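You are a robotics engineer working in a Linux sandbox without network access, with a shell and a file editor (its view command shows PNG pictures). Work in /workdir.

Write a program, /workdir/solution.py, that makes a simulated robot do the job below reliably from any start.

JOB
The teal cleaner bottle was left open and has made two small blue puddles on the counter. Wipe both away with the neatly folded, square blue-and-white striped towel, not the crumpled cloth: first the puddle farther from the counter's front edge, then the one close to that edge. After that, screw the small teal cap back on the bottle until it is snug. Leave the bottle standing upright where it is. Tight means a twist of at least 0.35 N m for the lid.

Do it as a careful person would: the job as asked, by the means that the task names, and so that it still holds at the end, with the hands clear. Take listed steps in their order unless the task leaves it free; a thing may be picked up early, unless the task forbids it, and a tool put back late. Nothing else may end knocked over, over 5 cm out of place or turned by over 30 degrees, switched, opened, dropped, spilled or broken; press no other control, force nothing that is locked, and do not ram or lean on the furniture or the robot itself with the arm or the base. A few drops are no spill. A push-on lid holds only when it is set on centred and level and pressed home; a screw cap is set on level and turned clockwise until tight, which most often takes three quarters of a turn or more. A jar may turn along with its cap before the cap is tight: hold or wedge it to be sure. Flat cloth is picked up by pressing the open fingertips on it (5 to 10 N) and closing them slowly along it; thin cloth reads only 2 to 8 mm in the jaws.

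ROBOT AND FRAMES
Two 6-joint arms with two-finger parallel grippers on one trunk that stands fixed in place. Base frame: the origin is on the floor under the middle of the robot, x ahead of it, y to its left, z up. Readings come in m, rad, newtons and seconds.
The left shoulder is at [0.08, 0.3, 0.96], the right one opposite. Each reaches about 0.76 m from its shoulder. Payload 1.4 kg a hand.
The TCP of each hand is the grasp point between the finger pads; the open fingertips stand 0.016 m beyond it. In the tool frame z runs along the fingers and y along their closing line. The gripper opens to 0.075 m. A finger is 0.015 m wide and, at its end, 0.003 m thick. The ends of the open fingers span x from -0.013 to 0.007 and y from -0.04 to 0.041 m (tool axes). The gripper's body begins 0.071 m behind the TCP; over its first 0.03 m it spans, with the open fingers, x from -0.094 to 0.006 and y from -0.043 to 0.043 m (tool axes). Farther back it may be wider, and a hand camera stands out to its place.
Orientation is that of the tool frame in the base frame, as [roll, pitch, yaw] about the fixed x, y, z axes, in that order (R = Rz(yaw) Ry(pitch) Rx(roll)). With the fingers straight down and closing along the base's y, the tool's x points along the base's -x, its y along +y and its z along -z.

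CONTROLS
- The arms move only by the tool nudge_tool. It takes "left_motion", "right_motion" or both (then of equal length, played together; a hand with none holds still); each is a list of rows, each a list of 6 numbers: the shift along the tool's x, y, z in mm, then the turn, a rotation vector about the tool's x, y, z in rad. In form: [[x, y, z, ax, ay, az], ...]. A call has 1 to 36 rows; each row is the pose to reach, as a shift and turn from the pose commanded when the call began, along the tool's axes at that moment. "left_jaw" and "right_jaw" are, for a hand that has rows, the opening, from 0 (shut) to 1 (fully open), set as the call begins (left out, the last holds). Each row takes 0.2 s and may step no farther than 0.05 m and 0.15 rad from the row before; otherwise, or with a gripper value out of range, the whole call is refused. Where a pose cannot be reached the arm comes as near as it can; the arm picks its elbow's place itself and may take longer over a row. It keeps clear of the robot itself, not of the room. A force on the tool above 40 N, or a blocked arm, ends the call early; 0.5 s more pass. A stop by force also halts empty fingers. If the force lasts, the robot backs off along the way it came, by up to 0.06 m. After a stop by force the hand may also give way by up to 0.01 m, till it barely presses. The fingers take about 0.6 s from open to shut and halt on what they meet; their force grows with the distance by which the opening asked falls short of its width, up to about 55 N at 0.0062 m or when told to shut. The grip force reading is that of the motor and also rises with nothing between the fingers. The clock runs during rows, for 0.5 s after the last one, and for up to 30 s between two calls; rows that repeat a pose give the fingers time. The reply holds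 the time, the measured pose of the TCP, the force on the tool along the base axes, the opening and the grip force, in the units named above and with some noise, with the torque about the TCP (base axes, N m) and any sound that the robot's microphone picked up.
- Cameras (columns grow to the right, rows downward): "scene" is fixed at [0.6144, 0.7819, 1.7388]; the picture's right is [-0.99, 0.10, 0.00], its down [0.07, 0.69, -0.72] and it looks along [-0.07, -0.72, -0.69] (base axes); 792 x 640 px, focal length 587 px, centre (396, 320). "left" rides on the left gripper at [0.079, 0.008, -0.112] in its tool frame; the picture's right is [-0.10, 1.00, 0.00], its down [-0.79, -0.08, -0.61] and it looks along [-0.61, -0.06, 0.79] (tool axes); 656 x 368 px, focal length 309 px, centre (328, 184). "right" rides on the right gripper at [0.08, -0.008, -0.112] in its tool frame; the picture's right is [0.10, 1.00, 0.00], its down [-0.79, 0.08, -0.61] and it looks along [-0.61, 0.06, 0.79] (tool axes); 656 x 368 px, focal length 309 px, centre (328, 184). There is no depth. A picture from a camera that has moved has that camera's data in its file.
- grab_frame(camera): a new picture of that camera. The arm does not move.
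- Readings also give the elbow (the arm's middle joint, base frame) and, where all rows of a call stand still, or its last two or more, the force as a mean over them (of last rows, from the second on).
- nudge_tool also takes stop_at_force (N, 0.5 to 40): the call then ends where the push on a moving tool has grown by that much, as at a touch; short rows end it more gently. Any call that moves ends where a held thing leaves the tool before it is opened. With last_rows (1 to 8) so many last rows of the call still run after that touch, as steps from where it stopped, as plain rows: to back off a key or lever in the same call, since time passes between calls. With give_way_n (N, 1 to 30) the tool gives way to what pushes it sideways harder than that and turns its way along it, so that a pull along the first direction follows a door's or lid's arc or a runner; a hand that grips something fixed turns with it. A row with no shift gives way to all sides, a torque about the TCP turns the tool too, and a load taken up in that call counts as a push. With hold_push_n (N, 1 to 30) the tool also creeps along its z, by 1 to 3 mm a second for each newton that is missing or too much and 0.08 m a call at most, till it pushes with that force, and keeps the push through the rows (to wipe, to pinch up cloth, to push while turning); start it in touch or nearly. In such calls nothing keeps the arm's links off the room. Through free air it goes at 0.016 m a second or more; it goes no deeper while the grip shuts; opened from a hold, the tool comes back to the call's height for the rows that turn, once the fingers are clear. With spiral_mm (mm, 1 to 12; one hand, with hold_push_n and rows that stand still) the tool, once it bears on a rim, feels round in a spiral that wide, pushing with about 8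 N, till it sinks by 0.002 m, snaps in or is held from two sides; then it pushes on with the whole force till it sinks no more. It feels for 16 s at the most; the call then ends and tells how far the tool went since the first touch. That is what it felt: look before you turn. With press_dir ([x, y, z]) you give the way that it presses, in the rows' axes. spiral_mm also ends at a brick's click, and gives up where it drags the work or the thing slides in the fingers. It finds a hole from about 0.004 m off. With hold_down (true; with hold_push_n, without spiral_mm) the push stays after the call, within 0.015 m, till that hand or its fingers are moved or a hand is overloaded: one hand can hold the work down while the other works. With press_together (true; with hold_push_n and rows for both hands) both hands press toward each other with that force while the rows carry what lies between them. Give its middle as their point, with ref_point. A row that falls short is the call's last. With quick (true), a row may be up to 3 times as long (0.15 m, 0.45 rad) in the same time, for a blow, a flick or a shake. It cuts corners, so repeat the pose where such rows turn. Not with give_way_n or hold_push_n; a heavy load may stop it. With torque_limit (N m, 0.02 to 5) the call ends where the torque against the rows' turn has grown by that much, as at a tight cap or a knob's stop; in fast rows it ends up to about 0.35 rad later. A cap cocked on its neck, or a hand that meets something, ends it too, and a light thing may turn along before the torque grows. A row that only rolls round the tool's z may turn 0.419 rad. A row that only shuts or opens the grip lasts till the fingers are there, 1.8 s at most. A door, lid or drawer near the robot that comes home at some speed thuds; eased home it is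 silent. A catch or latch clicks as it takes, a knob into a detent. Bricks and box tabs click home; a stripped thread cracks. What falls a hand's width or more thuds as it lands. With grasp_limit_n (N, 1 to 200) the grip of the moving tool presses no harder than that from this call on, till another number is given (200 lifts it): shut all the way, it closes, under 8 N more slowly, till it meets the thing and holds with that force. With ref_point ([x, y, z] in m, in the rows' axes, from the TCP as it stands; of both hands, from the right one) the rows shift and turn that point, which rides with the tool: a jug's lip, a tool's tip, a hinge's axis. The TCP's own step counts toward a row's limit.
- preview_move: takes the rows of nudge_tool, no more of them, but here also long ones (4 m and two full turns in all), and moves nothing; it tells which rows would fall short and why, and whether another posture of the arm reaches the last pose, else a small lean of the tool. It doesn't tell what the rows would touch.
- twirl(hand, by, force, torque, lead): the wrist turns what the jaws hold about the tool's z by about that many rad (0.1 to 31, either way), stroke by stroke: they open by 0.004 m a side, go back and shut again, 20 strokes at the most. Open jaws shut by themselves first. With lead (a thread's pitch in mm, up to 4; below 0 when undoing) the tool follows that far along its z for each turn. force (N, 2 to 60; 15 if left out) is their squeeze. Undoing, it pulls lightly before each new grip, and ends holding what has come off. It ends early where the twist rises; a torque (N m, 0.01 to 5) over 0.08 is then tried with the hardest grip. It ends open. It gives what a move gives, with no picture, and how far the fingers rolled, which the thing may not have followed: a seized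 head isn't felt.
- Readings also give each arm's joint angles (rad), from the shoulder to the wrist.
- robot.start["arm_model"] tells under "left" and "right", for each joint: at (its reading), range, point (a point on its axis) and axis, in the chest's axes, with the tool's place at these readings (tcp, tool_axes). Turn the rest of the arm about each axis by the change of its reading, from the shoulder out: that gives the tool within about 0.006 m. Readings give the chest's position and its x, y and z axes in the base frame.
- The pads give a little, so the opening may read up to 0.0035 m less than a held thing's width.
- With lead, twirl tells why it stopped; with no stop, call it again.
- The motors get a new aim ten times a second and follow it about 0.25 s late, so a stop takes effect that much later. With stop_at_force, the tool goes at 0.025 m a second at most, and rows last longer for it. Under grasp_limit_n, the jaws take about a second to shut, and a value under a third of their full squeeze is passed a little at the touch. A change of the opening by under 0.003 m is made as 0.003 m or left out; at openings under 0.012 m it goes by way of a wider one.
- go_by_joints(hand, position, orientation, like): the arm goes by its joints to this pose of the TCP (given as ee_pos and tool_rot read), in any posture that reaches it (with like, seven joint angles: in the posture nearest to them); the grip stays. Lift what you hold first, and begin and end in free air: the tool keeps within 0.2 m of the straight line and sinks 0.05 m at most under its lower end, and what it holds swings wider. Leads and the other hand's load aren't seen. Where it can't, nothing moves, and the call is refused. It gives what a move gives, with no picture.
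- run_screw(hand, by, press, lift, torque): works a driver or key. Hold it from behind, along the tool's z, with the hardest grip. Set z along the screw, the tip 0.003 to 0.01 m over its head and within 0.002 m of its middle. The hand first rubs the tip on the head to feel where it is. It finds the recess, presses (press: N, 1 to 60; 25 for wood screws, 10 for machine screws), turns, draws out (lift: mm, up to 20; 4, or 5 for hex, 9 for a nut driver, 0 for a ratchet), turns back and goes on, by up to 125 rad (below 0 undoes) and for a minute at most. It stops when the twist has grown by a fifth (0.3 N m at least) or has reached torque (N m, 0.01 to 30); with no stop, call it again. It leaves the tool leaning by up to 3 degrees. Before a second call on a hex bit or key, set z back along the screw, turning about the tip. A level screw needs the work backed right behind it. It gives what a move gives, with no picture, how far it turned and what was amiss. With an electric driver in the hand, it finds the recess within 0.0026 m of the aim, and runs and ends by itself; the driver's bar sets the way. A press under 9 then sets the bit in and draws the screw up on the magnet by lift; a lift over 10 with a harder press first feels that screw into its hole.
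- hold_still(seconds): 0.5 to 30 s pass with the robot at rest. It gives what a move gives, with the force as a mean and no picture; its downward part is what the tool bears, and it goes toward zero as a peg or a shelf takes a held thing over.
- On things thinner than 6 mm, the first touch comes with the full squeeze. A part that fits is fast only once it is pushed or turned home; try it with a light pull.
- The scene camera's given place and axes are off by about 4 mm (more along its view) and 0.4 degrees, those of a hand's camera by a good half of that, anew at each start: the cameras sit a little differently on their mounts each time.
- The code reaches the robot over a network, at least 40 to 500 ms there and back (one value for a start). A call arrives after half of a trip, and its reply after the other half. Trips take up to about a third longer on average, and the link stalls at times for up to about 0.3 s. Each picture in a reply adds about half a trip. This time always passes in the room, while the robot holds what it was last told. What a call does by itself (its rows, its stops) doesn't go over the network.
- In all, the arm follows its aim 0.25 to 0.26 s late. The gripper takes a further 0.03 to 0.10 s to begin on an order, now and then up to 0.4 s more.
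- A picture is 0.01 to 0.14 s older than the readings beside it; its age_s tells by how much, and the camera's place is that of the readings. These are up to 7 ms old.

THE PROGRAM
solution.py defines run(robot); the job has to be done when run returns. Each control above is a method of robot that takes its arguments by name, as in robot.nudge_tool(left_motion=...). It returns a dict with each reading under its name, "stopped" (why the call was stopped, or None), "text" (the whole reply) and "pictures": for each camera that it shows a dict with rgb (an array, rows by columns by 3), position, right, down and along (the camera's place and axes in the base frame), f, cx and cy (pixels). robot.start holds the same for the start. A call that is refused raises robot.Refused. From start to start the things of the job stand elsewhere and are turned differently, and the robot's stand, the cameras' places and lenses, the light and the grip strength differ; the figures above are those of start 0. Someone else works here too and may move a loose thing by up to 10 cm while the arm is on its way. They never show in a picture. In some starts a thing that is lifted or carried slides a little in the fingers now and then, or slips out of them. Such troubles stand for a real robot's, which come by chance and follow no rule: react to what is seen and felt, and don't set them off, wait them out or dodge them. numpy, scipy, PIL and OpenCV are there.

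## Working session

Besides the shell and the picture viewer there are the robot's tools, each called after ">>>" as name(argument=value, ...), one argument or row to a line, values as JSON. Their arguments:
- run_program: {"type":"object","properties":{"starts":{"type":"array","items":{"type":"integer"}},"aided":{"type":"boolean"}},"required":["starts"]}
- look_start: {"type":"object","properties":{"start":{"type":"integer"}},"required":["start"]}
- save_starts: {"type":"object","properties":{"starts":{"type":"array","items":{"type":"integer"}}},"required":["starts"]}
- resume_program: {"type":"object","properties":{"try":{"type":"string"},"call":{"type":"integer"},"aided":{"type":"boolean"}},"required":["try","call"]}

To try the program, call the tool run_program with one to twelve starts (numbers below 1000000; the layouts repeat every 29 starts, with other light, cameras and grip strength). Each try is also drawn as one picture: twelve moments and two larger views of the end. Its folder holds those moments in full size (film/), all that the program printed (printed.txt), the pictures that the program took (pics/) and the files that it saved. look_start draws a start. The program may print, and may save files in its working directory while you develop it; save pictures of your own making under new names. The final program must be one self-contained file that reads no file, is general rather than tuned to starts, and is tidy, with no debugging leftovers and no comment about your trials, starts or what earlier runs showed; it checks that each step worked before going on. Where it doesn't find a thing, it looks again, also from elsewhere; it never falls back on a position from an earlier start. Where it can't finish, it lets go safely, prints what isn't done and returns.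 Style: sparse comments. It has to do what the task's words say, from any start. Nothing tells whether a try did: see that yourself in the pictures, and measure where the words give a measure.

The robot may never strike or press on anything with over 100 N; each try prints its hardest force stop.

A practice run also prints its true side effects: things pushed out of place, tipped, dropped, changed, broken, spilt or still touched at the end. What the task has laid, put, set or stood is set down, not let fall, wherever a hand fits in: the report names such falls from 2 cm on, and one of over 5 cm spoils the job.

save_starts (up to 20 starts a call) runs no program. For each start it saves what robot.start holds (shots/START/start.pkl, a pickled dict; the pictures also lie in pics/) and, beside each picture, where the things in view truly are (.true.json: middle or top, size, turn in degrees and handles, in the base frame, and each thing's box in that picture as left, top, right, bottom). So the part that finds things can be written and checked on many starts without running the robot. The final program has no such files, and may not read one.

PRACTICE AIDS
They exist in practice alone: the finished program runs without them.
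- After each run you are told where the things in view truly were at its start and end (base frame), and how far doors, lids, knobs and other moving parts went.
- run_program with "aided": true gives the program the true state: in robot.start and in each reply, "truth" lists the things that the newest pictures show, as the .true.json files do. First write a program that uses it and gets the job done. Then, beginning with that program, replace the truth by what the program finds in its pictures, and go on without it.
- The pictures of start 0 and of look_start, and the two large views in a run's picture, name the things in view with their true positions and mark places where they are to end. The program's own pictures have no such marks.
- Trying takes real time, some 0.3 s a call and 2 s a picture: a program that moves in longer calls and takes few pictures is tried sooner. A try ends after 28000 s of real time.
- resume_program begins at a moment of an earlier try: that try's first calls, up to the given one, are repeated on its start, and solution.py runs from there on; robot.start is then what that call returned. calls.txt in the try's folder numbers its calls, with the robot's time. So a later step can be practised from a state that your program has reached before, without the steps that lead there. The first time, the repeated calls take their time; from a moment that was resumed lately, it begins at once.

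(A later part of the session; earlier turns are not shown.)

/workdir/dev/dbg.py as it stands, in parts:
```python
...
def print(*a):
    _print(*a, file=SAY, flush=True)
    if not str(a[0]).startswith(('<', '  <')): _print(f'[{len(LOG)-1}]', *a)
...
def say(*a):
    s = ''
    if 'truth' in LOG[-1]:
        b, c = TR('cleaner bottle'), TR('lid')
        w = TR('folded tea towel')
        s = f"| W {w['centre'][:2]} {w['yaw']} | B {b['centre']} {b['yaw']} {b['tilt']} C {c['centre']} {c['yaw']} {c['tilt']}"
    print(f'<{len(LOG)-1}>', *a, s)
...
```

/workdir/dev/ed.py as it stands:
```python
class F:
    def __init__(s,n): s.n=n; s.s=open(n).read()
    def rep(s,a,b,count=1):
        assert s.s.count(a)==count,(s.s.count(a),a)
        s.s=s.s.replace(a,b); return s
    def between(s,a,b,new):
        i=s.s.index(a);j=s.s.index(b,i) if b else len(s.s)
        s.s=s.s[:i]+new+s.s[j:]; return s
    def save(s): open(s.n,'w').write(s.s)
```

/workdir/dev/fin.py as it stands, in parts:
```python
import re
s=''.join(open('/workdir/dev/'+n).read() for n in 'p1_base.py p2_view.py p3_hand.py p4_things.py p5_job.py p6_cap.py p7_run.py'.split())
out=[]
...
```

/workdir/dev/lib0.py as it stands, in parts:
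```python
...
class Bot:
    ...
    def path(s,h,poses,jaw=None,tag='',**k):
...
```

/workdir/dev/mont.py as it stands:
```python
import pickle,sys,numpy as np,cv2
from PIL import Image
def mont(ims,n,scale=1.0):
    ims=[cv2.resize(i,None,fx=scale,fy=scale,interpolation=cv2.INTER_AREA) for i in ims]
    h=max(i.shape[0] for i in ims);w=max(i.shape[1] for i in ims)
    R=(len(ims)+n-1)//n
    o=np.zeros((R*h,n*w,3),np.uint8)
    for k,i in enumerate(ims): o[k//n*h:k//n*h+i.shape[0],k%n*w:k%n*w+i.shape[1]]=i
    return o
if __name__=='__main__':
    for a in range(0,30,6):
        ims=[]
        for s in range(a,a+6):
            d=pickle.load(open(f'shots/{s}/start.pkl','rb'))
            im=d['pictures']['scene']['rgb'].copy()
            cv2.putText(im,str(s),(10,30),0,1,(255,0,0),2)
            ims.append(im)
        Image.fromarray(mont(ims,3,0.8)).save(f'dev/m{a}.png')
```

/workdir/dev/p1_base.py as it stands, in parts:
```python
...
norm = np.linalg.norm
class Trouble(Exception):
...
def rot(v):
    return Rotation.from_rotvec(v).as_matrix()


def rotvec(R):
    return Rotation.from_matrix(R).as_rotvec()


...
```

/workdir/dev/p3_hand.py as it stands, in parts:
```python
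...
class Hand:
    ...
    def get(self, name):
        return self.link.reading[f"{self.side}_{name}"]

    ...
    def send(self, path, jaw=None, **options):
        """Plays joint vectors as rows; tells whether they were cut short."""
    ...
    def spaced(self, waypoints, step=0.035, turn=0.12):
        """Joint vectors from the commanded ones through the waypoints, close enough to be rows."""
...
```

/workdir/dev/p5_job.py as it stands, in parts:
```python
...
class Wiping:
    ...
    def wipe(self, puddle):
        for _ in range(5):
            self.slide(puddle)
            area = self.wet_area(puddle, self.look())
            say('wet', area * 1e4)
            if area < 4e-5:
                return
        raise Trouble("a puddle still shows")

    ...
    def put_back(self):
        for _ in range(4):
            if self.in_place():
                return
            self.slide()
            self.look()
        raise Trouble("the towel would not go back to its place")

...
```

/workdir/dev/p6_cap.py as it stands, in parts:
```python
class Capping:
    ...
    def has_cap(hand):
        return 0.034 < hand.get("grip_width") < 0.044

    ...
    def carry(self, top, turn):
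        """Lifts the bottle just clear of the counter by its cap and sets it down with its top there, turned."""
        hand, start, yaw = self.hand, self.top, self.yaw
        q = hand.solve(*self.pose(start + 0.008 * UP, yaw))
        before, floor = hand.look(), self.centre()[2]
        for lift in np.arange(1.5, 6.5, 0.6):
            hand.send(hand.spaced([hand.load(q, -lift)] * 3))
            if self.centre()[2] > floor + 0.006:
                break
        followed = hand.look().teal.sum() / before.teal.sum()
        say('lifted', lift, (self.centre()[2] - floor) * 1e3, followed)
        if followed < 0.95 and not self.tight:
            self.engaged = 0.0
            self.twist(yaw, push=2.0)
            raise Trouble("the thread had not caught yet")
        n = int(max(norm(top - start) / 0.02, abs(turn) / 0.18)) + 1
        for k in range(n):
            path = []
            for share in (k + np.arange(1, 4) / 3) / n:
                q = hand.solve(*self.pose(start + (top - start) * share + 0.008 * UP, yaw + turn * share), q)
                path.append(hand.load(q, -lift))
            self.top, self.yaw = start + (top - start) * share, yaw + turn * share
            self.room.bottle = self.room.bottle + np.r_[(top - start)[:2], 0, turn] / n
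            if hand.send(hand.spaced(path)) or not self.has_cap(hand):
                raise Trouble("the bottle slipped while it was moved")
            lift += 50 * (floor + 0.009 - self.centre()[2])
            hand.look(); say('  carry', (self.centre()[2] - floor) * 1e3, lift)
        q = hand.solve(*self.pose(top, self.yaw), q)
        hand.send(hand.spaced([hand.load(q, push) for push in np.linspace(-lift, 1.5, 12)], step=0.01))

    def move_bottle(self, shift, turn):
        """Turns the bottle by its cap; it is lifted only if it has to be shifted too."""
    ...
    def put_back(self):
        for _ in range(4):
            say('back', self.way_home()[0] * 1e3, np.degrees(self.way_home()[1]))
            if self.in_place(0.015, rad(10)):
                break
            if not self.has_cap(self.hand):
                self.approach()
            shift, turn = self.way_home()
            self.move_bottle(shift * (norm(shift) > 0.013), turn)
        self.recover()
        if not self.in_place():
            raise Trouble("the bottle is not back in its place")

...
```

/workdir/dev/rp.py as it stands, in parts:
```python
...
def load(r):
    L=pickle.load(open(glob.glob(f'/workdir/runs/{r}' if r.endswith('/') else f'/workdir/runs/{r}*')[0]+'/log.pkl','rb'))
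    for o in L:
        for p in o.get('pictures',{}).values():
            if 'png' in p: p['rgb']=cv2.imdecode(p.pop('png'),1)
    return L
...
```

View /workdir/runs/041_start251/film.png

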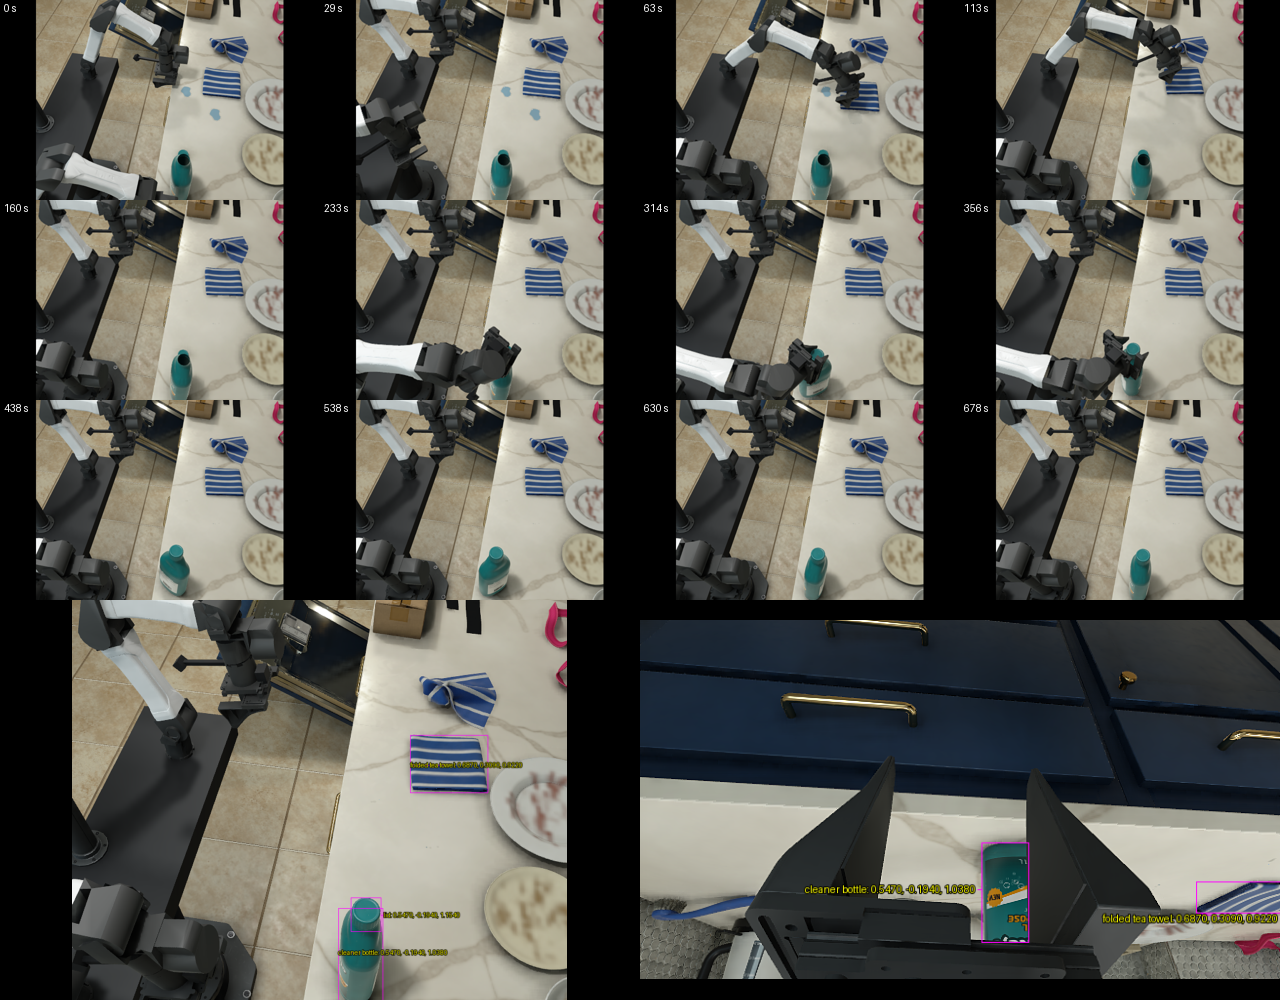

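```bash
cd /workdir/dev; grep -l "was blocked" ../runs/0{28,29,30,41}_*/say.txt ../runs/028*/calls.txt 2>/dev/null; for d in ../runs/0{29,30,41}_*; do n=$(grep -c "slipped while" $d/printed.txt); [ $n -gt 0 ] && { echo $d $n; grep -B2 "slipped while" $d/say.txt | grep -E "STOP" | cut -c1-150; }; done; ls ../runs/028_start1015; for d in ../runs/028_*; do n=$(grep -c "slipped while" $d/printed.txt); [ $n -gt 0 ] && { echo $d $n; grep "slipped while" $d/printed.txt; }; done; sed -n 250,257p ../runs/041_start251/calls.txt | cut -c1-300
cat > /tmp/t.py <<'EOF'
import sys; sys.path.insert(0,'/workdir/dev')
from rp import *
L=load('041_start251')
for i,o in enumerate(L):
    if o.get('stopped') and 'blocked' in str(o.get('stopped'))+o.get('text',''):
        print(i,o['stopped']);print(o['text'][:700]) if i<260 else 0
        for k in (i-4,i-2,i):
            p=L[k]
            if 'right_ee_pos' in p: print('   ',k,p['time'],np.array(p['right_joint angles']),p['right_ee_pos'],p['right_ft_force'],p['right_ft_torque'],p['right_grip_width'])
print(L[0]['arm_model']['right']['range'])
EOF
python3 /tmp/t.py; cat dbg.py
```

```text
../runs/041_start251/say.txt
../runs/029_start2908 1
../runs/029_start2909 1
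  <124> STOP stopped in row 3 (right hand): the held thing left the tool; the commanded pose is now the measured one
../runs/029_start2913 1
  <213> STOP stopped in row 3 (right hand): the held thing left the tool; the commanded pose is now the measured one
../runs/030_start2927 1
  <136> STOP stopped in row 3 (right hand): the held thing left the tool; the commanded pose is now the measured one
../runs/030_start2935 1
  <233> STOP stopped in row 3 (right hand): the held thing left the tool; the commanded pose is now the measured one
../runs/041_start157 1
  <208> STOP stopped in row 3 (right hand): the held thing left the tool; the commanded pose is now the measured one
../runs/041_start171 1
  <143> STOP stopped in row 3 (right hand): the held thing left the tool; the commanded pose is now the measured one
../runs/041_start251 5
  <255> STOP stopped in row 3 (right hand): the arm was blocked; the commanded pose is now the measured one
  <292> STOP stopped in row 3 (right hand): the arm was blocked; the commanded pose is now the measured one
  <330> STOP stopped in row 3 (right hand): the arm was blocked; the commanded pose is now the measured one
  <366> STOP stopped in row 3 (right hand): the arm was blocked; the commanded pose is now the measured one
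  <395> STOP stopped in row 4 (right hand): the arm was blocked; the commanded pose is now the measured one
calls.txt
film
film.png
pics
printed.txt
solution.py
../runs/028_start1103 1
Trouble: the bottle slipped while it was moved.
../runs/028_start1979 2
Trouble: the bottle slipped while it was moved.
Trouble: the bottle slipped while it was moved.
../runs/028_start2194 1
Trouble: the bottle slipped while it was moved.
250 425.0 s grab_frame
251 426.3 s nudge_tool
252 426.4 s grab_frame
253 427.7 s nudge_tool
254 427.8 s grab_frame
255 429.6 s nudge_tool
256 430.6 s nudge_tool
257 432.5 s nudge_tool
255 stopped in row 3 (right hand): the arm was blocked; the commanded pose is now the measured one
time: 429.6
left_ee_pos: [0.2242, 0.2901, 1.0213]
left_tool_rot: [-3.084, 0.098, -3.108]
left_ft_force: [-0.1, 0.2, -0.2]
left_ft_torque: [-0.03, 0.02, 0.03]
left_grip_width: 0.0748
left_gripper_force: 0.0
left_joint angles: [-0.003, -0.318, 0.0, 1.915, 1.445, 1.517, 0.03]
left_elbow: [-0.0031, 0.3, 1.211]
right_ee_pos: [0.5225, -0.1829, 1.1835]
right_tool_rot: [2.754, 1.554, 2.932]
right_ft_force: [-0.9, -0.5, -1.5]
right_ft_torque: [-0.01, -0.03, 0.01]
right_grip_width: 0.0381
right_gripper_force: 40.6
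right_joint angles: [0.284, -0.129, 0.0, 1.901, -0.185, 1.676, 0.009]
right_elbow: [0.0472, -0.3039, 1.222]
right joints allow a turn about the tool's z of: [1.92, -1.92]
chest position: [-0
    251 426.3 [ 0.456 -0.079  0.     1.836 -0.19   2.175  0.056] [0.5168, -0.1789, 1.1939] [6.8, 5.4, 0.9] [0.02, 0.07, -0.06] 0.0378
    253 427.7 [ 0.375 -0.115  0.     1.871 -0.195  1.939  0.033] [0.5204, -0.1814, 1.195] [3.8, 2.6, -2.8] [0.06, -0.02, -0.04] 0.0381
    255 429.6 [ 0.284 -0.129  0.     1.901 -0.185  1.676  0.009] [0.5225, -0.1829, 1.1835] [-0.9, -0.5, -1.5] [-0.01, -0.03, 0.01] 0.0381
292 stopped in row 3 (right hand): the arm was blocked; the commanded pose is now the measured one
    288 475.4 [ 0.436 -0.051  0.     1.82  -0.18   2.171  0.052] [0.5251, -0.185, 1.1859] [4.6, 2.5, -0.8] [0.04, -0.03, -0.01] 0.0374
    290 476.8 [ 0.358 -0.093  0.     1.868 -0.194  1.932  0.03 ] [0.527, -0.1865, 1.1864] [4.5, 2.4, -1.9] [0.01, -0.03, -0.03] 0.0374
    292 478.7 [ 0.274 -0.112  0.     1.892 -0.194  1.684  0.01 ] [0.5285, -0.1876, 1.1823] [-2.0, 0.6, -2.3] [0.02, -0.14, -0.03] 0.0374
330 stopped in row 3 (right hand): the arm was blocked; the commanded pose is now the measured one
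    326 525.8 [ 0.433 -0.051  0.     1.826 -0.185  2.173  0.051] [0.5254, -0.1863, 1.1853] [3.9, 1.7, -0.5] [0.04, 0.04, -0.02] 0.0376
    328 527.2 [ 0.358 -0.096  0.     1.862 -0.195  1.932  0.03 ] [0.5267, -0.1869, 1.1902] [1.3, 1.7, -4.7] [0.13, -0.1, -0.07] 0.0376
    330 529.2 [ 0.271 -0.11   0.     1.888 -0.188  1.681  0.009] [0.5288, -0.1884, 1.1821] [-1.4, -1.0, -3.2] [-0.01, -0.01, -0.02] 0.0376
366 stopped in row 3 (right hand): the arm was blocked; the commanded pose is now the measured one
    362 573.8 [ 0.398 -0.082  0.     1.847 -0.208  2.058  0.037] [0.5254, -0.1869, 1.1933] [4.2, 3.4, 0.5] [0.01, 0.05, -0.02] 0.0376
    364 575.2 [ 0.316 -0.108  0.     1.868 -0.206  1.813  0.016] [0.5282, -0.1883, 1.1955] [5.1, 3.5, -0.6] [0.03, 0.0, -0.04] 0.0376
    366 577.1 [ 0.225 -0.112  0.     1.89  -0.199  1.552 -0.005] [0.5298, -0.1893, 1.1852] [-1.2, 0.9, -1.7] [0.08, -0.14, -0.03] 0.0376
388 stopped in row 3 (right hand): the arm was blocked; the commanded pose is now the measured one
    386 605.9 [ 0.243 -0.138  0.     1.911 -0.188  1.576 -0.009] [0.522, -0.1874, 1.1835] [-2.0, -0.1, -4.6] [0.06, -0.14, -0.01] 0.0374
    388 608.8 [ 0.239 -0.138  0.     1.911 -0.182  1.571 -0.007] [0.5217, -0.1876, 1.1812] [-0.5, -0.4, -1.4] [0.09, -0.03, 0.0] 0.0374
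389 stopped in row 4 (right hand): the arm was blocked; the commanded pose is now the measured one
    385 604.7 [ 0.241 -0.138  0.     1.916 -0.195  1.576 -0.009] [0.5223, -0.1878, 1.1831] [-2.8, -0.1, -6.4] [0.09, -0.26, -0.09] 0.0374
    387 607.1 [ 0.243 -0.138  0.     1.909 -0.188  1.578 -0.009] [0.5219, -0.1872, 1.1841] [-1.0, 0.1, -5.1] [0.02, -0.1, -0.05] 0.0374
    389 610.8 [ 0.239 -0.134  0.     1.913 -0.187  1.573 -0.007] [0.5226, -0.1877, 1.1813] [-0.8, 0.7, -1.0] [0.01, -0.03, 0.01] 0.0374
390 stopped in row 4 (right hand): the arm was blocked; the commanded pose is now the measured one
    386 605.9 [ 0.243 -0.138  0.     1.911 -0.188  1.576 -0.009] [0.522, -0.1874, 1.1835] [-2.0, -0.1, -4.6] [0.06, -0.14, -0.01] 0.0374
    388 608.8 [ 0.239 -0.138  0.     1.911 -0.182  1.571 -0.007] [0.5217, -0.1876, 1.1812] [-0.5, -0.4, -1.4] [0.09, -0.03, 0.0] 0.0374
    390 612.7 [ 0.241 -0.133  0.     1.915 -0.194  1.574 -0.007] [0.523, -0.187, 1.1807] [-0.2, -0.3, -1.2] [0.03, 0.11, -0.01] 0.0374
391 stopped in row 5 (right hand): the arm was blocked; the commanded pose is now the measured one
    387 607.1 [ 0.243 -0.138  0.     1.909 -0.188  1.578 -0.009] [0.5219, -0.1872, 1.1841] [-1.0, 0.1, -5.1] [0.02, -0.1, -0.05] 0.0374
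    389 610.8 [ 0.239 -0.134  0.     1.913 -0.187  1.573 -0.007] [0.5226, -0.1877, 1.1813] [-0.8, 0.7, -1.0] [0.01, -0.03, 0.01] 0.0374
    391 614.8 [ 0.243 -0.133  0.     1.916 -0.199  1.576 -0.007] [0.5232, -0.1868, 1.1806] [-0.5, -0.7, -1.0] [0.06, 0.08, -0.03] 0.0374
392 stopped in row 5 (right hand): the arm was blocked; the commanded pose is now the measured one
    388 608.8 [ 0.239 -0.138  0.     1.911 -0.182  1.571 -0.007] [0.5217, -0.1876, 1.1812] [-0.5, -0.4, -1.4] [0.09, -0.03, 0.0] 0.0374
    390 612.7 [ 0.241 -0.133  0.     1.915 -0.194  1.574 -0.007] [0.523, -0.187, 1.1807] [-0.2, -0.3, -1.2] [0.03, 0.11, -0.01] 0.0374
    392 616.9 [ 0.241 -0.127  0.     1.908 -0.192  1.573 -0.007] [0.5243, -0.1869, 1.1814] [0.3, -0.5, -0.6] [0.04, -0.05, 0.02] 0.0374
393 stopped in row 5 (right hand): the arm was blocked; the commanded pose is now the measured one
    389 610.8 [ 0.239 -0.134  0.     1.913 -0.187  1.573 -0.007] [0.5226, -0.1877, 1.1813] [-0.8, 0.7, -1.0] [0.01, -0.03, 0.01] 0.0374
    391 614.8 [ 0.243 -0.133  0.     1.916 -0.199  1.576 -0.007] [0.5232, -0.1868, 1.1806] [-0.5, -0.7, -1.0] [0.06, 0.08, -0.03] 0.0374
    393 619.1 [ 0.243 -0.15   0.     1.913 -0.234  1.573 -0.007] [0.5205, -0.1871, 1.1994] [0.7, -1.3, -0.6] [0.07, -0.09, 0.0] 0.0374
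395 stopped in row 4 (right hand): the arm was blocked; the commanded pose is now the measured one
    391 614.8 [ 0.243 -0.133  0.     1.916 -0.199  1.576 -0.007] [0.5232, -0.1868, 1.1806] [-0.5, -0.7, -1.0] [0.06, 0.08, -0.03] 0.0374
    393 619.1 [ 0.243 -0.15   0.     1.913 -0.234  1.573 -0.007] [0.5205, -0.1871, 1.1994] [0.7, -1.3, -0.6] [0.07, -0.09, 0.0] 0.0374
    395 621.4 [ 0.15  -0.136  0.     1.89  -0.246  1.323 -0.014] [0.5223, -0.1891, 1.2071] [0.5, 1.4, -1.4] [-0.03, -0.03, -0.02] 0.0374
[[-2.58309, 3.01942], [-1.53589, 2.05949], [0.0, 0.0], [0.03491, 3.05433], [-1.53589, 1.53589], [0.03491, 3.10669], [-2.05949, 2.05949]]


# ---- development wrapper ----
import pickle, traceback, time
np.set_printoptions(precision=4, suppress=True, linewidth=200)
LOG = []
SAY = open('say.txt', 'w')
_print = print
def print(*a):
    _print(*a, file=SAY, flush=True)
    if not str(a[0]).startswith(('<', '  <')): _print(f'[{len(LOG)-1}]', *a)
class Spy:
    def __init__(s, robot):
        s._r = robot; s.start = robot.start; s.Refused = robot.Refused; LOG.append(robot.start)
    def __getattr__(s, name):
        def f(**k):
            o = getattr(s._r, name)(**k); o2 = dict(o); o2['call'] = (name, k); LOG.append(o2)
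            if o.get('stopped'): print(f'  <{len(LOG)-1}> STOP', o['stopped'])
            for l in o['text'].split('\n'):
                if l and not l.startswith(('left_', 'right_', 'time', 'chest', 'taken', 'stopped', 'stops so', 'truth')) and 'joints allow' not in l: print(f'  <{len(LOG)-1}> TEXT', l[:200])
            return o
        return f
def TR(name):
    for o in LOG[::-1]:
        for x in o.get('truth', []):
            if x['name'] == name: return x
def say(*a):
    s = ''
    if 'truth' in LOG[-1]:
        b, c = TR('cleaner bottle'), TR('lid')
        w = TR('folded tea towel')
        s = f"| W {w['centre'][:2]} {w['yaw']} | B {b['centre']} {b['yaw']} {b['tilt']} C {c['centre']} {c['yaw']} {c['tilt']}"
    print(f'<{len(LOG)-1}>', *a, s)
_run = run
def run(robot):
    try: _run(Spy(robot))
    finally:
        for o in LOG:
            for p in o.get('pictures', {}).values():
                if o is not LOG[0]: p['png'] = cv2.imencode('.png', p.pop('rgb'))[1]
        pickle.dump(LOG, open('log.pkl', 'wb'))
```

```bash
cd /workdir/dev; cat > /tmp/t.py <<'EOF'
import sys; sys.path.insert(0,'/workdir/dev')
from rp import *
def cmds(L,side='right'):
    sent=None
    for i,o in enumerate(L):
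        if side+'_ee_pos' not in o: continue
        P=(np.array(o[side+'_ee_pos']),Rotation.from_euler('xyz',o[side+'_tool_rot']).as_matrix())
        if i==0: sent=P;continue
        n,k=o['call']
        if n=='go_by_joints' and k['hand']==side: sent=(np.array(k['position']),Rotation.from_euler('xyz',k['orientation']).as_matrix())
        if n=='nudge_tool' and side+'_motion' in k:
            r=np.array(k[side+'_motion'][-1]);sent=(sent[0]+sent[1]@r[:3]/1e3,sent[1]@rot(r[3:]))
            yield i,o,sent[0]-P[0],np.degrees(rotvec(sent[1]@P[1].T)),len(k[side+'_motion'])
            if o['stopped']: sent=P
np.set_printoptions(precision=1,suppress=True)
L=load('041_start251')
for i,o,d,a,n in cmds(L):
    if 238<i<256 or 279<i<293 or 383<i<396: print(i,n,o['time'],d*1e3,a,round(o['right_joint angles'][5],2),o['stopped'] and 'STOP')
for r in glob.glob('/workdir/runs/041_*')+glob.glob('/workdir/runs/030_*'):
    L=load(r.split('/')[-1]+'/')
    c=[(norm(d)*1e3,norm(a),o['right_joint angles'][5]) for i,o,d,a,n in cmds(L) if not o['stopped'] and d[2]>0.015]
    if c: print(r[-9:],len(c),np.array(max(c)),np.array(max(c,key=lambda x:x[1])))
EOF
python3 /tmp/t.py
```

```text
239 5 414.7 [-0.1 -0.2  0.3] [0.  0.2 0.3] 2.62 None
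241 3 416.1 [-0.3 -0.5 17.4] [ 1.2 -2.3  0.1] 2.62 None
242 3 417.3 [-0.5 -0.5 21.1] [ 1.9 -3.3 -0.1] 2.62 None
243 3 418.6 [-0.9 -0.7 24.5] [ 2.3 -4.1 -0.1] 2.62 None
244 3 419.8 [-1.3 -1.1 28.4] [ 3.  -4.8 -0.2] 2.62 None
245 3 421.0 [-1.4 -2.4 31.7] [ 3.3 -5.4 -0.2] 2.62 None
246 3 422.2 [-2.3 -2.7 34.1] [ 3.8 -5.8 -0.4] 2.62 None
247 3 423.4 [-3.1 -3.2 34.6] [ 3.7 -5.9 -0.4] 2.62 None
249 3 424.9 [-4.3 -4.8 36.4] [ 3.4 -6.2 -0. ] 2.41 None
251 3 426.3 [-4.8 -6.1 41. ] [ 3.3 -7.1 -0.3] 2.17 None
253 3 427.7 [-5.5 -4.4 44.5] [ 2.6 -7.8  0.3] 1.94 None
255 3 429.6 [-4.5 -3.7 57.5] [ 2.5 -9.7 -0.2] 1.68 STOP
280 5 468.7 [ -1.8   2.  -10.7] [-0.5  1.7  0.3] 2.62 None
282 3 470.1 [ 0.   0.7 17.5] [ 2.2 -3.1 -0.2] 2.61 None
283 3 471.4 [-0.6 -1.  19.7] [ 2.6 -3.6 -0.5] 2.61 None
284 3 472.6 [-1.4 -0.8 21.9] [ 2.8 -4.1 -0.4] 2.61 None
286 3 474.0 [-3.3 -3.8 27.3] [ 2.7 -4.4 -0.3] 2.4 None
288 3 475.4 [-4.  -3.3 30.2] [ 2.6 -5.3 -0.2] 2.17 None
290 3 476.8 [-4.3 -2.8 35.5] [ 2. -6.  0.] 1.93 None
292 3 478.7 [-4.3 -2.7 43.9] [ 1.6 -7.4  0.2] 1.68 STOP
385 3 604.7 [-0.6  0.8 25.3] [ 1.1 -4.1  0.2] 1.58 None
386 3 605.9 [-0.7  0.2 31.8] [ 1.4 -5.5  0.3] 1.58 None
387 3 607.1 [-1.1 -0.1 38.1] [ 1.7 -6.5  0.3] 1.58 None
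388 3 608.8 [-1.6  0.1 47.9] [ 2.  -8.2  0.1] 1.57 STOP
389 4 610.8 [-3.3  0.  54.7] [ 2.2 -9.3  0.1] 1.57 STOP
390 4 612.7 [-4.6 -0.9 62.2] [  2.5 -10.4   0.1] 1.57 STOP
391 5 614.8 [-5.9 -1.3 69.2] [  2.7 -11.5   0.1] 1.58 STOP
392 5 616.9 [-8.1 -1.5 75.3] [  3.1 -12.8   0. ] 1.57 STOP
393 5 619.1 [-5.6 -1.6 64.2] [  2.6 -10.7   0. ] 1.57 STOP
395 4 621.4 [-2.7 -1.7 54.4] [ 0.4 -9.7  0. ] 1.32 STOP
_start251 33 [45.1  8.2  1.9] [45.1  8.2  1.9]
_start270 24 [62.4  9.2  1.6] [62.4  9.2  1.6]
_start173 7 [53.4  8.7  1.1] [53.4  8.7  1.1]
_start217 23 [51.7  8.8  1.5] [50.5  8.9  1.7]
_start171 27 [57.9  9.1  1.7] [57.1  9.1  1.6]
_start242 6 [43.9  7.5  0.9] [43.9  7.5  0.9]
_start100 23 [57.8  9.5  1.8] [57.8  9.5  1.8]
_start157 27 [55.   9.3  1.5] [53.7  9.4  1.8]
1_start12 22 [53.   9.   1.2] [53.   9.   1.2]
_start128 20 [57.7  9.7  1.5] [57.7  9.7  1.5]
start2924 26 [53.6  8.6  1.6] [53.6  9.   1.6]
start2935 28 [62.5  9.4  1.5] [62.5  9.4  1.5]
start2918 29 [51.6  8.8  1.7] [51.6  8.8  1.7]
start2928 14 [62.1  9.2  1.5] [62.1  9.2  1.5]
start2921 30 [52.9  8.8  1.6] [52.9  8.8  1.6]
start2927 25 [56.1  9.   1.7] [54.6  9.   1.6]
start1979 20 [50.2  8.6  1.4] [50.2  8.6  1.4]
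start2926 23 [58.3  9.8  1.8] [58.3  9.8  1.8]
start2920 20 [49.4  8.4  1.6] [49.4  8.4  1.6]
```

```bash
cd /workdir/dev; cat > /tmp/e.py <<'EOF'
from ed import F
f=F('p6_cap.py')
f.rep('''            if hand.send(hand.spaced(path)) or not self.has_cap(hand):
                raise Trouble("the bottle slipped while it was moved")
''','''            stopped = hand.send(hand.spaced(path))
            if not self.has_cap(hand):
                raise Trouble("the bottle slipped out of the fingers")
            if stopped:
                raise Trouble(f"the bottle's move was cut short ({self.room.link.reading['stopped']})")
''')
f.rep('''        for _ in range(4):
            say('back',''','''        for _ in range(5):
            say('back',''')
f.rep('''            self.move_bottle(shift * (norm(shift) > 0.013), turn)
''','''            # A turn that is long for its shift is made first, with the bottle standing.
            self.move_bottle(shift * (norm(shift) > max(0.013, abs(turn) / 18)), turn)
''').save()
EOF
PYTHONPATH=. python3 /tmp/e.py; ./mk.sh p4_things.py p5_job.py p6_cap.py p7_run.py noskip.py dbg.py; ./pr.sh '041_*' 'back|into reach' '^$' 110; grep -A3 "STOP" ../runs/041_start157/say.txt | cut -c1-200; cat > /tmp/t.py <<'EOF'
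import sys; sys.path.insert(0,'/workdir/dev')
from rp import *
for r in ('041_start157','041_start171','029_start2909','029_start2913','030_start2927','030_start2935'):
    for o in load(r):
        if o.get('stopped'): print(r,o['stopped'],o['right_grip_width'])
EOF
python3 /tmp/t.py
```

```text
== /workdir/runs/041_start100
<119> into reach (([-0.046,0.074 ,0. ]),(1.071)) | B [0.647,-0.244,1.038] -107.0 1 C [0.65,-0.244,1.155] 59.0 
<206> back [ 59.681 -61.610 0. ] 31.833 | B [0.597,-0.176,1.038] -49.0 0 C [0.598,-0.175,1.154] 4.0 0
<226> back [ 2.438 -1.929 0. ] -5.456 | B [0.655,-0.235,1.038] -16.0 1 C [0.656,-0.233,1.154] 37.0 1
== /workdir/runs/041_start12
<101> into reach (([-0.061,0.065,0. ]),(0.593)) | B [0.62,-0.285,1.039] 92.0 1 C [0.621,-0.283,1.156] 142.0 1
<199> back [ 65.359 -52.397 0. ] 22.262 | B [0.561,-0.229,1.038] 127.0 0 C [0.56,-0.229,1.154] 19.0 0
<220> back [ 2.152 -1.607 0. ] 3.148 | B [0.624,-0.278,1.038] 150.0 1 C [0.625,-0.28,1.154] 42.0 1
== /workdir/runs/041_start128
<103> into reach (([-0.062,0.065 ,0. ]),(0.710)) | B [0.624,-0.277,1.039] 84.0 1 C [0.627,-0.275,1.156] 141.0 
<204> back [ 62.667 -66.473 0. ] 23.925 | B [0.562,-0.217,1.038] 121.0 0 C [0.563,-0.217,1.154] 6.0 0
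<228> back [ 2.908 -2.629 0. ] -2.201 | B [0.621,-0.28,1.038] 147.0 1 C [0.623,-0.28,1.154] 32.0 1
== /workdir/runs/041_start157
<93> into reach (([-0.054,0.058,0. ]),(0.755)) | B [0.613,-0.285,1.038] 87.0 1 C [0.615,-0.284,1.156] 134.0 1
<198> back [ 65.476 -53.237 0. ] 27.721 | B [0.56,-0.23,1.038] 122.0 1 C [0.561,-0.229,1.154] 1.0 1
<212> back [ 42.133 -57.995 0. ] 24.349 | B [0.571,-0.227,1.038] 125.0 0 C [0.571,-0.227,1.153] 4.0 0
<242> back [3.330 0.640 0. ] -1.741 | B [0.623,-0.28,1.039] 149.0 1 C [0.625,-0.281,1.154] 28.0 1
== /workdir/runs/041_start171
<115> into reach (([-0.029,0.026,0. ]),(-1.321)) | B [0.635,-0.205,1.039] -142.0 1 C [0.636,-0.203,1.155] 57.0
<232> back [ 52.315 -19.714 0. ] 155.786 | B [0.595,-0.188,1.038] 136.0 1 C [0.594,-0.187,1.154] -134.0 1
<278> back [-3.171 1.988 0. ] 7.333 | B [0.648,-0.209,1.038] -69.0 0 C [0.649,-0.209,1.154] 22.0 1
== /workdir/runs/041_start173
<184> back [ 9.834 -1.798 0. ] 112.161 | B [0.633,-0.055,1.038] 155.0 0 C [0.633,-0.055,1.154] -87.0 0
<202> back [ 5.245 15.809 0. ] 1.608 | B [0.638,-0.072,1.038] -95.0 0 C [0.638,-0.072,1.154] 23.0 0
<214> back [ 2.146 -0.692 0. ] 0.562 | B [0.639,-0.057,1.038] -93.0 1 C [0.642,-0.056,1.154] 25.0 1
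== /workdir/runs/041_start217
<101> into reach (([0. ,0.031,0. ]),(-0.082)) | B [0.525,-0.291,1.038] 136.0 1 C [0.526,-0.29,1.155] 139.0 1
<198> back [ 14.863 -29.111 0. ] 89.614 | B [0.515,-0.273,1.039] 114.0 1 C [0.514,-0.27,1.154] -41.0 1
<246> back [ 3.786 -7.568 0. ] 3.392 | B [0.527,-0.293,1.038] -157.0 0 C [0.527,-0.292,1.154] 49.0 0
== /workdir/runs/041_start242
<181> back [ 2.752 -8.597 0. ] 143.565 | B [0.628,-0.082,1.038] 151.0 1 C [0.628,-0.081,1.154] -101.0 1
<202> back [11.912 10.141 0. ] 2.521 | B [0.618,-0.097,1.039] -68.0 2 C [0.621,-0.098,1.154] 39.0 2
<213> back [-2.297 -1.845 0. ] -19.130 | B [0.633,-0.088,1.039] -64.0 2 C [0.636,-0.088,1.154] 43.0 2
<215> back [-4.866 -4.985 0. ] 14.146 | B [0.636,-0.082,1.038] -82.0 1 C [0.638,-0.082,1.154] 25.0 1
== /workdir/runs/041_start251
<232> back [ 32.839 -15.410 0. ] 170.755 | B [0.515,-0.181,1.038] 106.0 0 C [0.515,-0.181,1.154] -116.0 0
<260> back [ 0.397 -7.454 0. ] 132.316 | B [0.527,-0.185,1.038] 145.0 0 C [0.527,-0.185,1.154] -77.0 0
<297> back [ 1.356 -2.68 0. ] 97.616 | B [0.526,-0.188,1.038] -178.0 0 C [0.526,-0.188,1.154] -39.0 0
<335> back [ 0.184 -2.966 0. ] 58.046 | B [0.528,-0.19,1.038] -138.0 0 C [0.528,-0.19,1.154] 0.0 0
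<371> back [-2.346 -4.386 0. ] 27.990 | B [0.53,-0.19,1.038] -108.0 0 C [0.53,-0.19,1.154] 30.0 0
<400> back [-4.832 0.463 0. ] 17.473 | B [0.533,-0.193,1.038] -98.0 0 C [0.533,-0.193,1.154] 41.0 0
<424> back [-0.854 1.489 0. ] -2.409 | B [0.546,-0.195,1.038] -81.0 1 C [0.547,-0.195,1.154] 58.0 1
== /workdir/runs/041_start266
<241> back [-0.026 -3.894 0. ] 41.485 | B [0.559,-0.194,1.038] -37.0 0 C [0.559,-0.194,1.154] 22.0 0
<249> back [2.536 0.539 0. ] -0.559 | B [0.557,-0.197,1.038] 4.0 0 C [0.557,-0.198,1.154] 62.0 0
== /workdir/runs/041_start270
<117> into reach (([-0.039,0.030,0. ]),(-0.835)) | B [0.673,-0.159,1.038] 12.0 0 C [0.673,-0.159,1.155] 82.0 0
<233> back [ 41.469 -21.692 0. ] 155.807 | B [0.63,-0.132,1.039] -36.0 1 C [0.632,-0.132,1.154] -136.0 1
<275> back [0.400 3.398 0. ] -8.006 | B [0.669,-0.162,1.039] 120.0 1 C [0.671,-0.162,1.154] 20.0 1
== /workdir/runs/041_start2902
<201> back [9.117 3.990 0. ] 58.877 | B [0.529,-0.163,1.039] 129.0 2 C [0.527,-0.16,1.154] 8.0 2
<203> back [12.599 0.021 0. ] 5.427 | B [0.526,-0.16,1.038] -172.0 1 C [0.527,-0.161,1.154] 67.0 1
  <208> STOP stopped in row 3 (right hand): the held thing left the tool; the commanded pose is now the measured one
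Trouble: the bottle slipped while it was moved.
<212> bottle [ 0.5783 -0.2294  0.8968  2.1985] 125.96520826424222 0.95 | W [0.686, 0.314] -85.0 | B [0.571, -0.227, 1.038] 125.0 0 C [0.571, -0.227, 1.153] 4.0 0
<212> back [ 42.1339 -57.9958   0.    ] 24.349884963413203 | W [0.686, 0.314] -85.0 | B [0.571, -0.227, 1.038] 125.0 0 C [0.571, -0.227, 1.153] 4.0 0
041_start157 stopped in row 3 (right hand): the held thing left the tool; the commanded pose is now the measured one 0.0
041_start171 stopped in row 3 (right hand): the held thing left the tool; the commanded pose is now the measured one 0.0
029_start2909 stopped in row 3 (right hand): the held thing left the tool; the commanded pose is now the measured one 0.0039
029_start2913 stopped in row 3 (right hand): the held thing left the tool; the commanded pose is now the measured one 0.0
030_start2927 stopped in row 3 (right hand): the held thing left the tool; the commanded pose is now the measured one 0.0
030_start2935 stopped in row 3 (right hand): the held thing left the tool; the commanded pose is now the measured one 0.0
```

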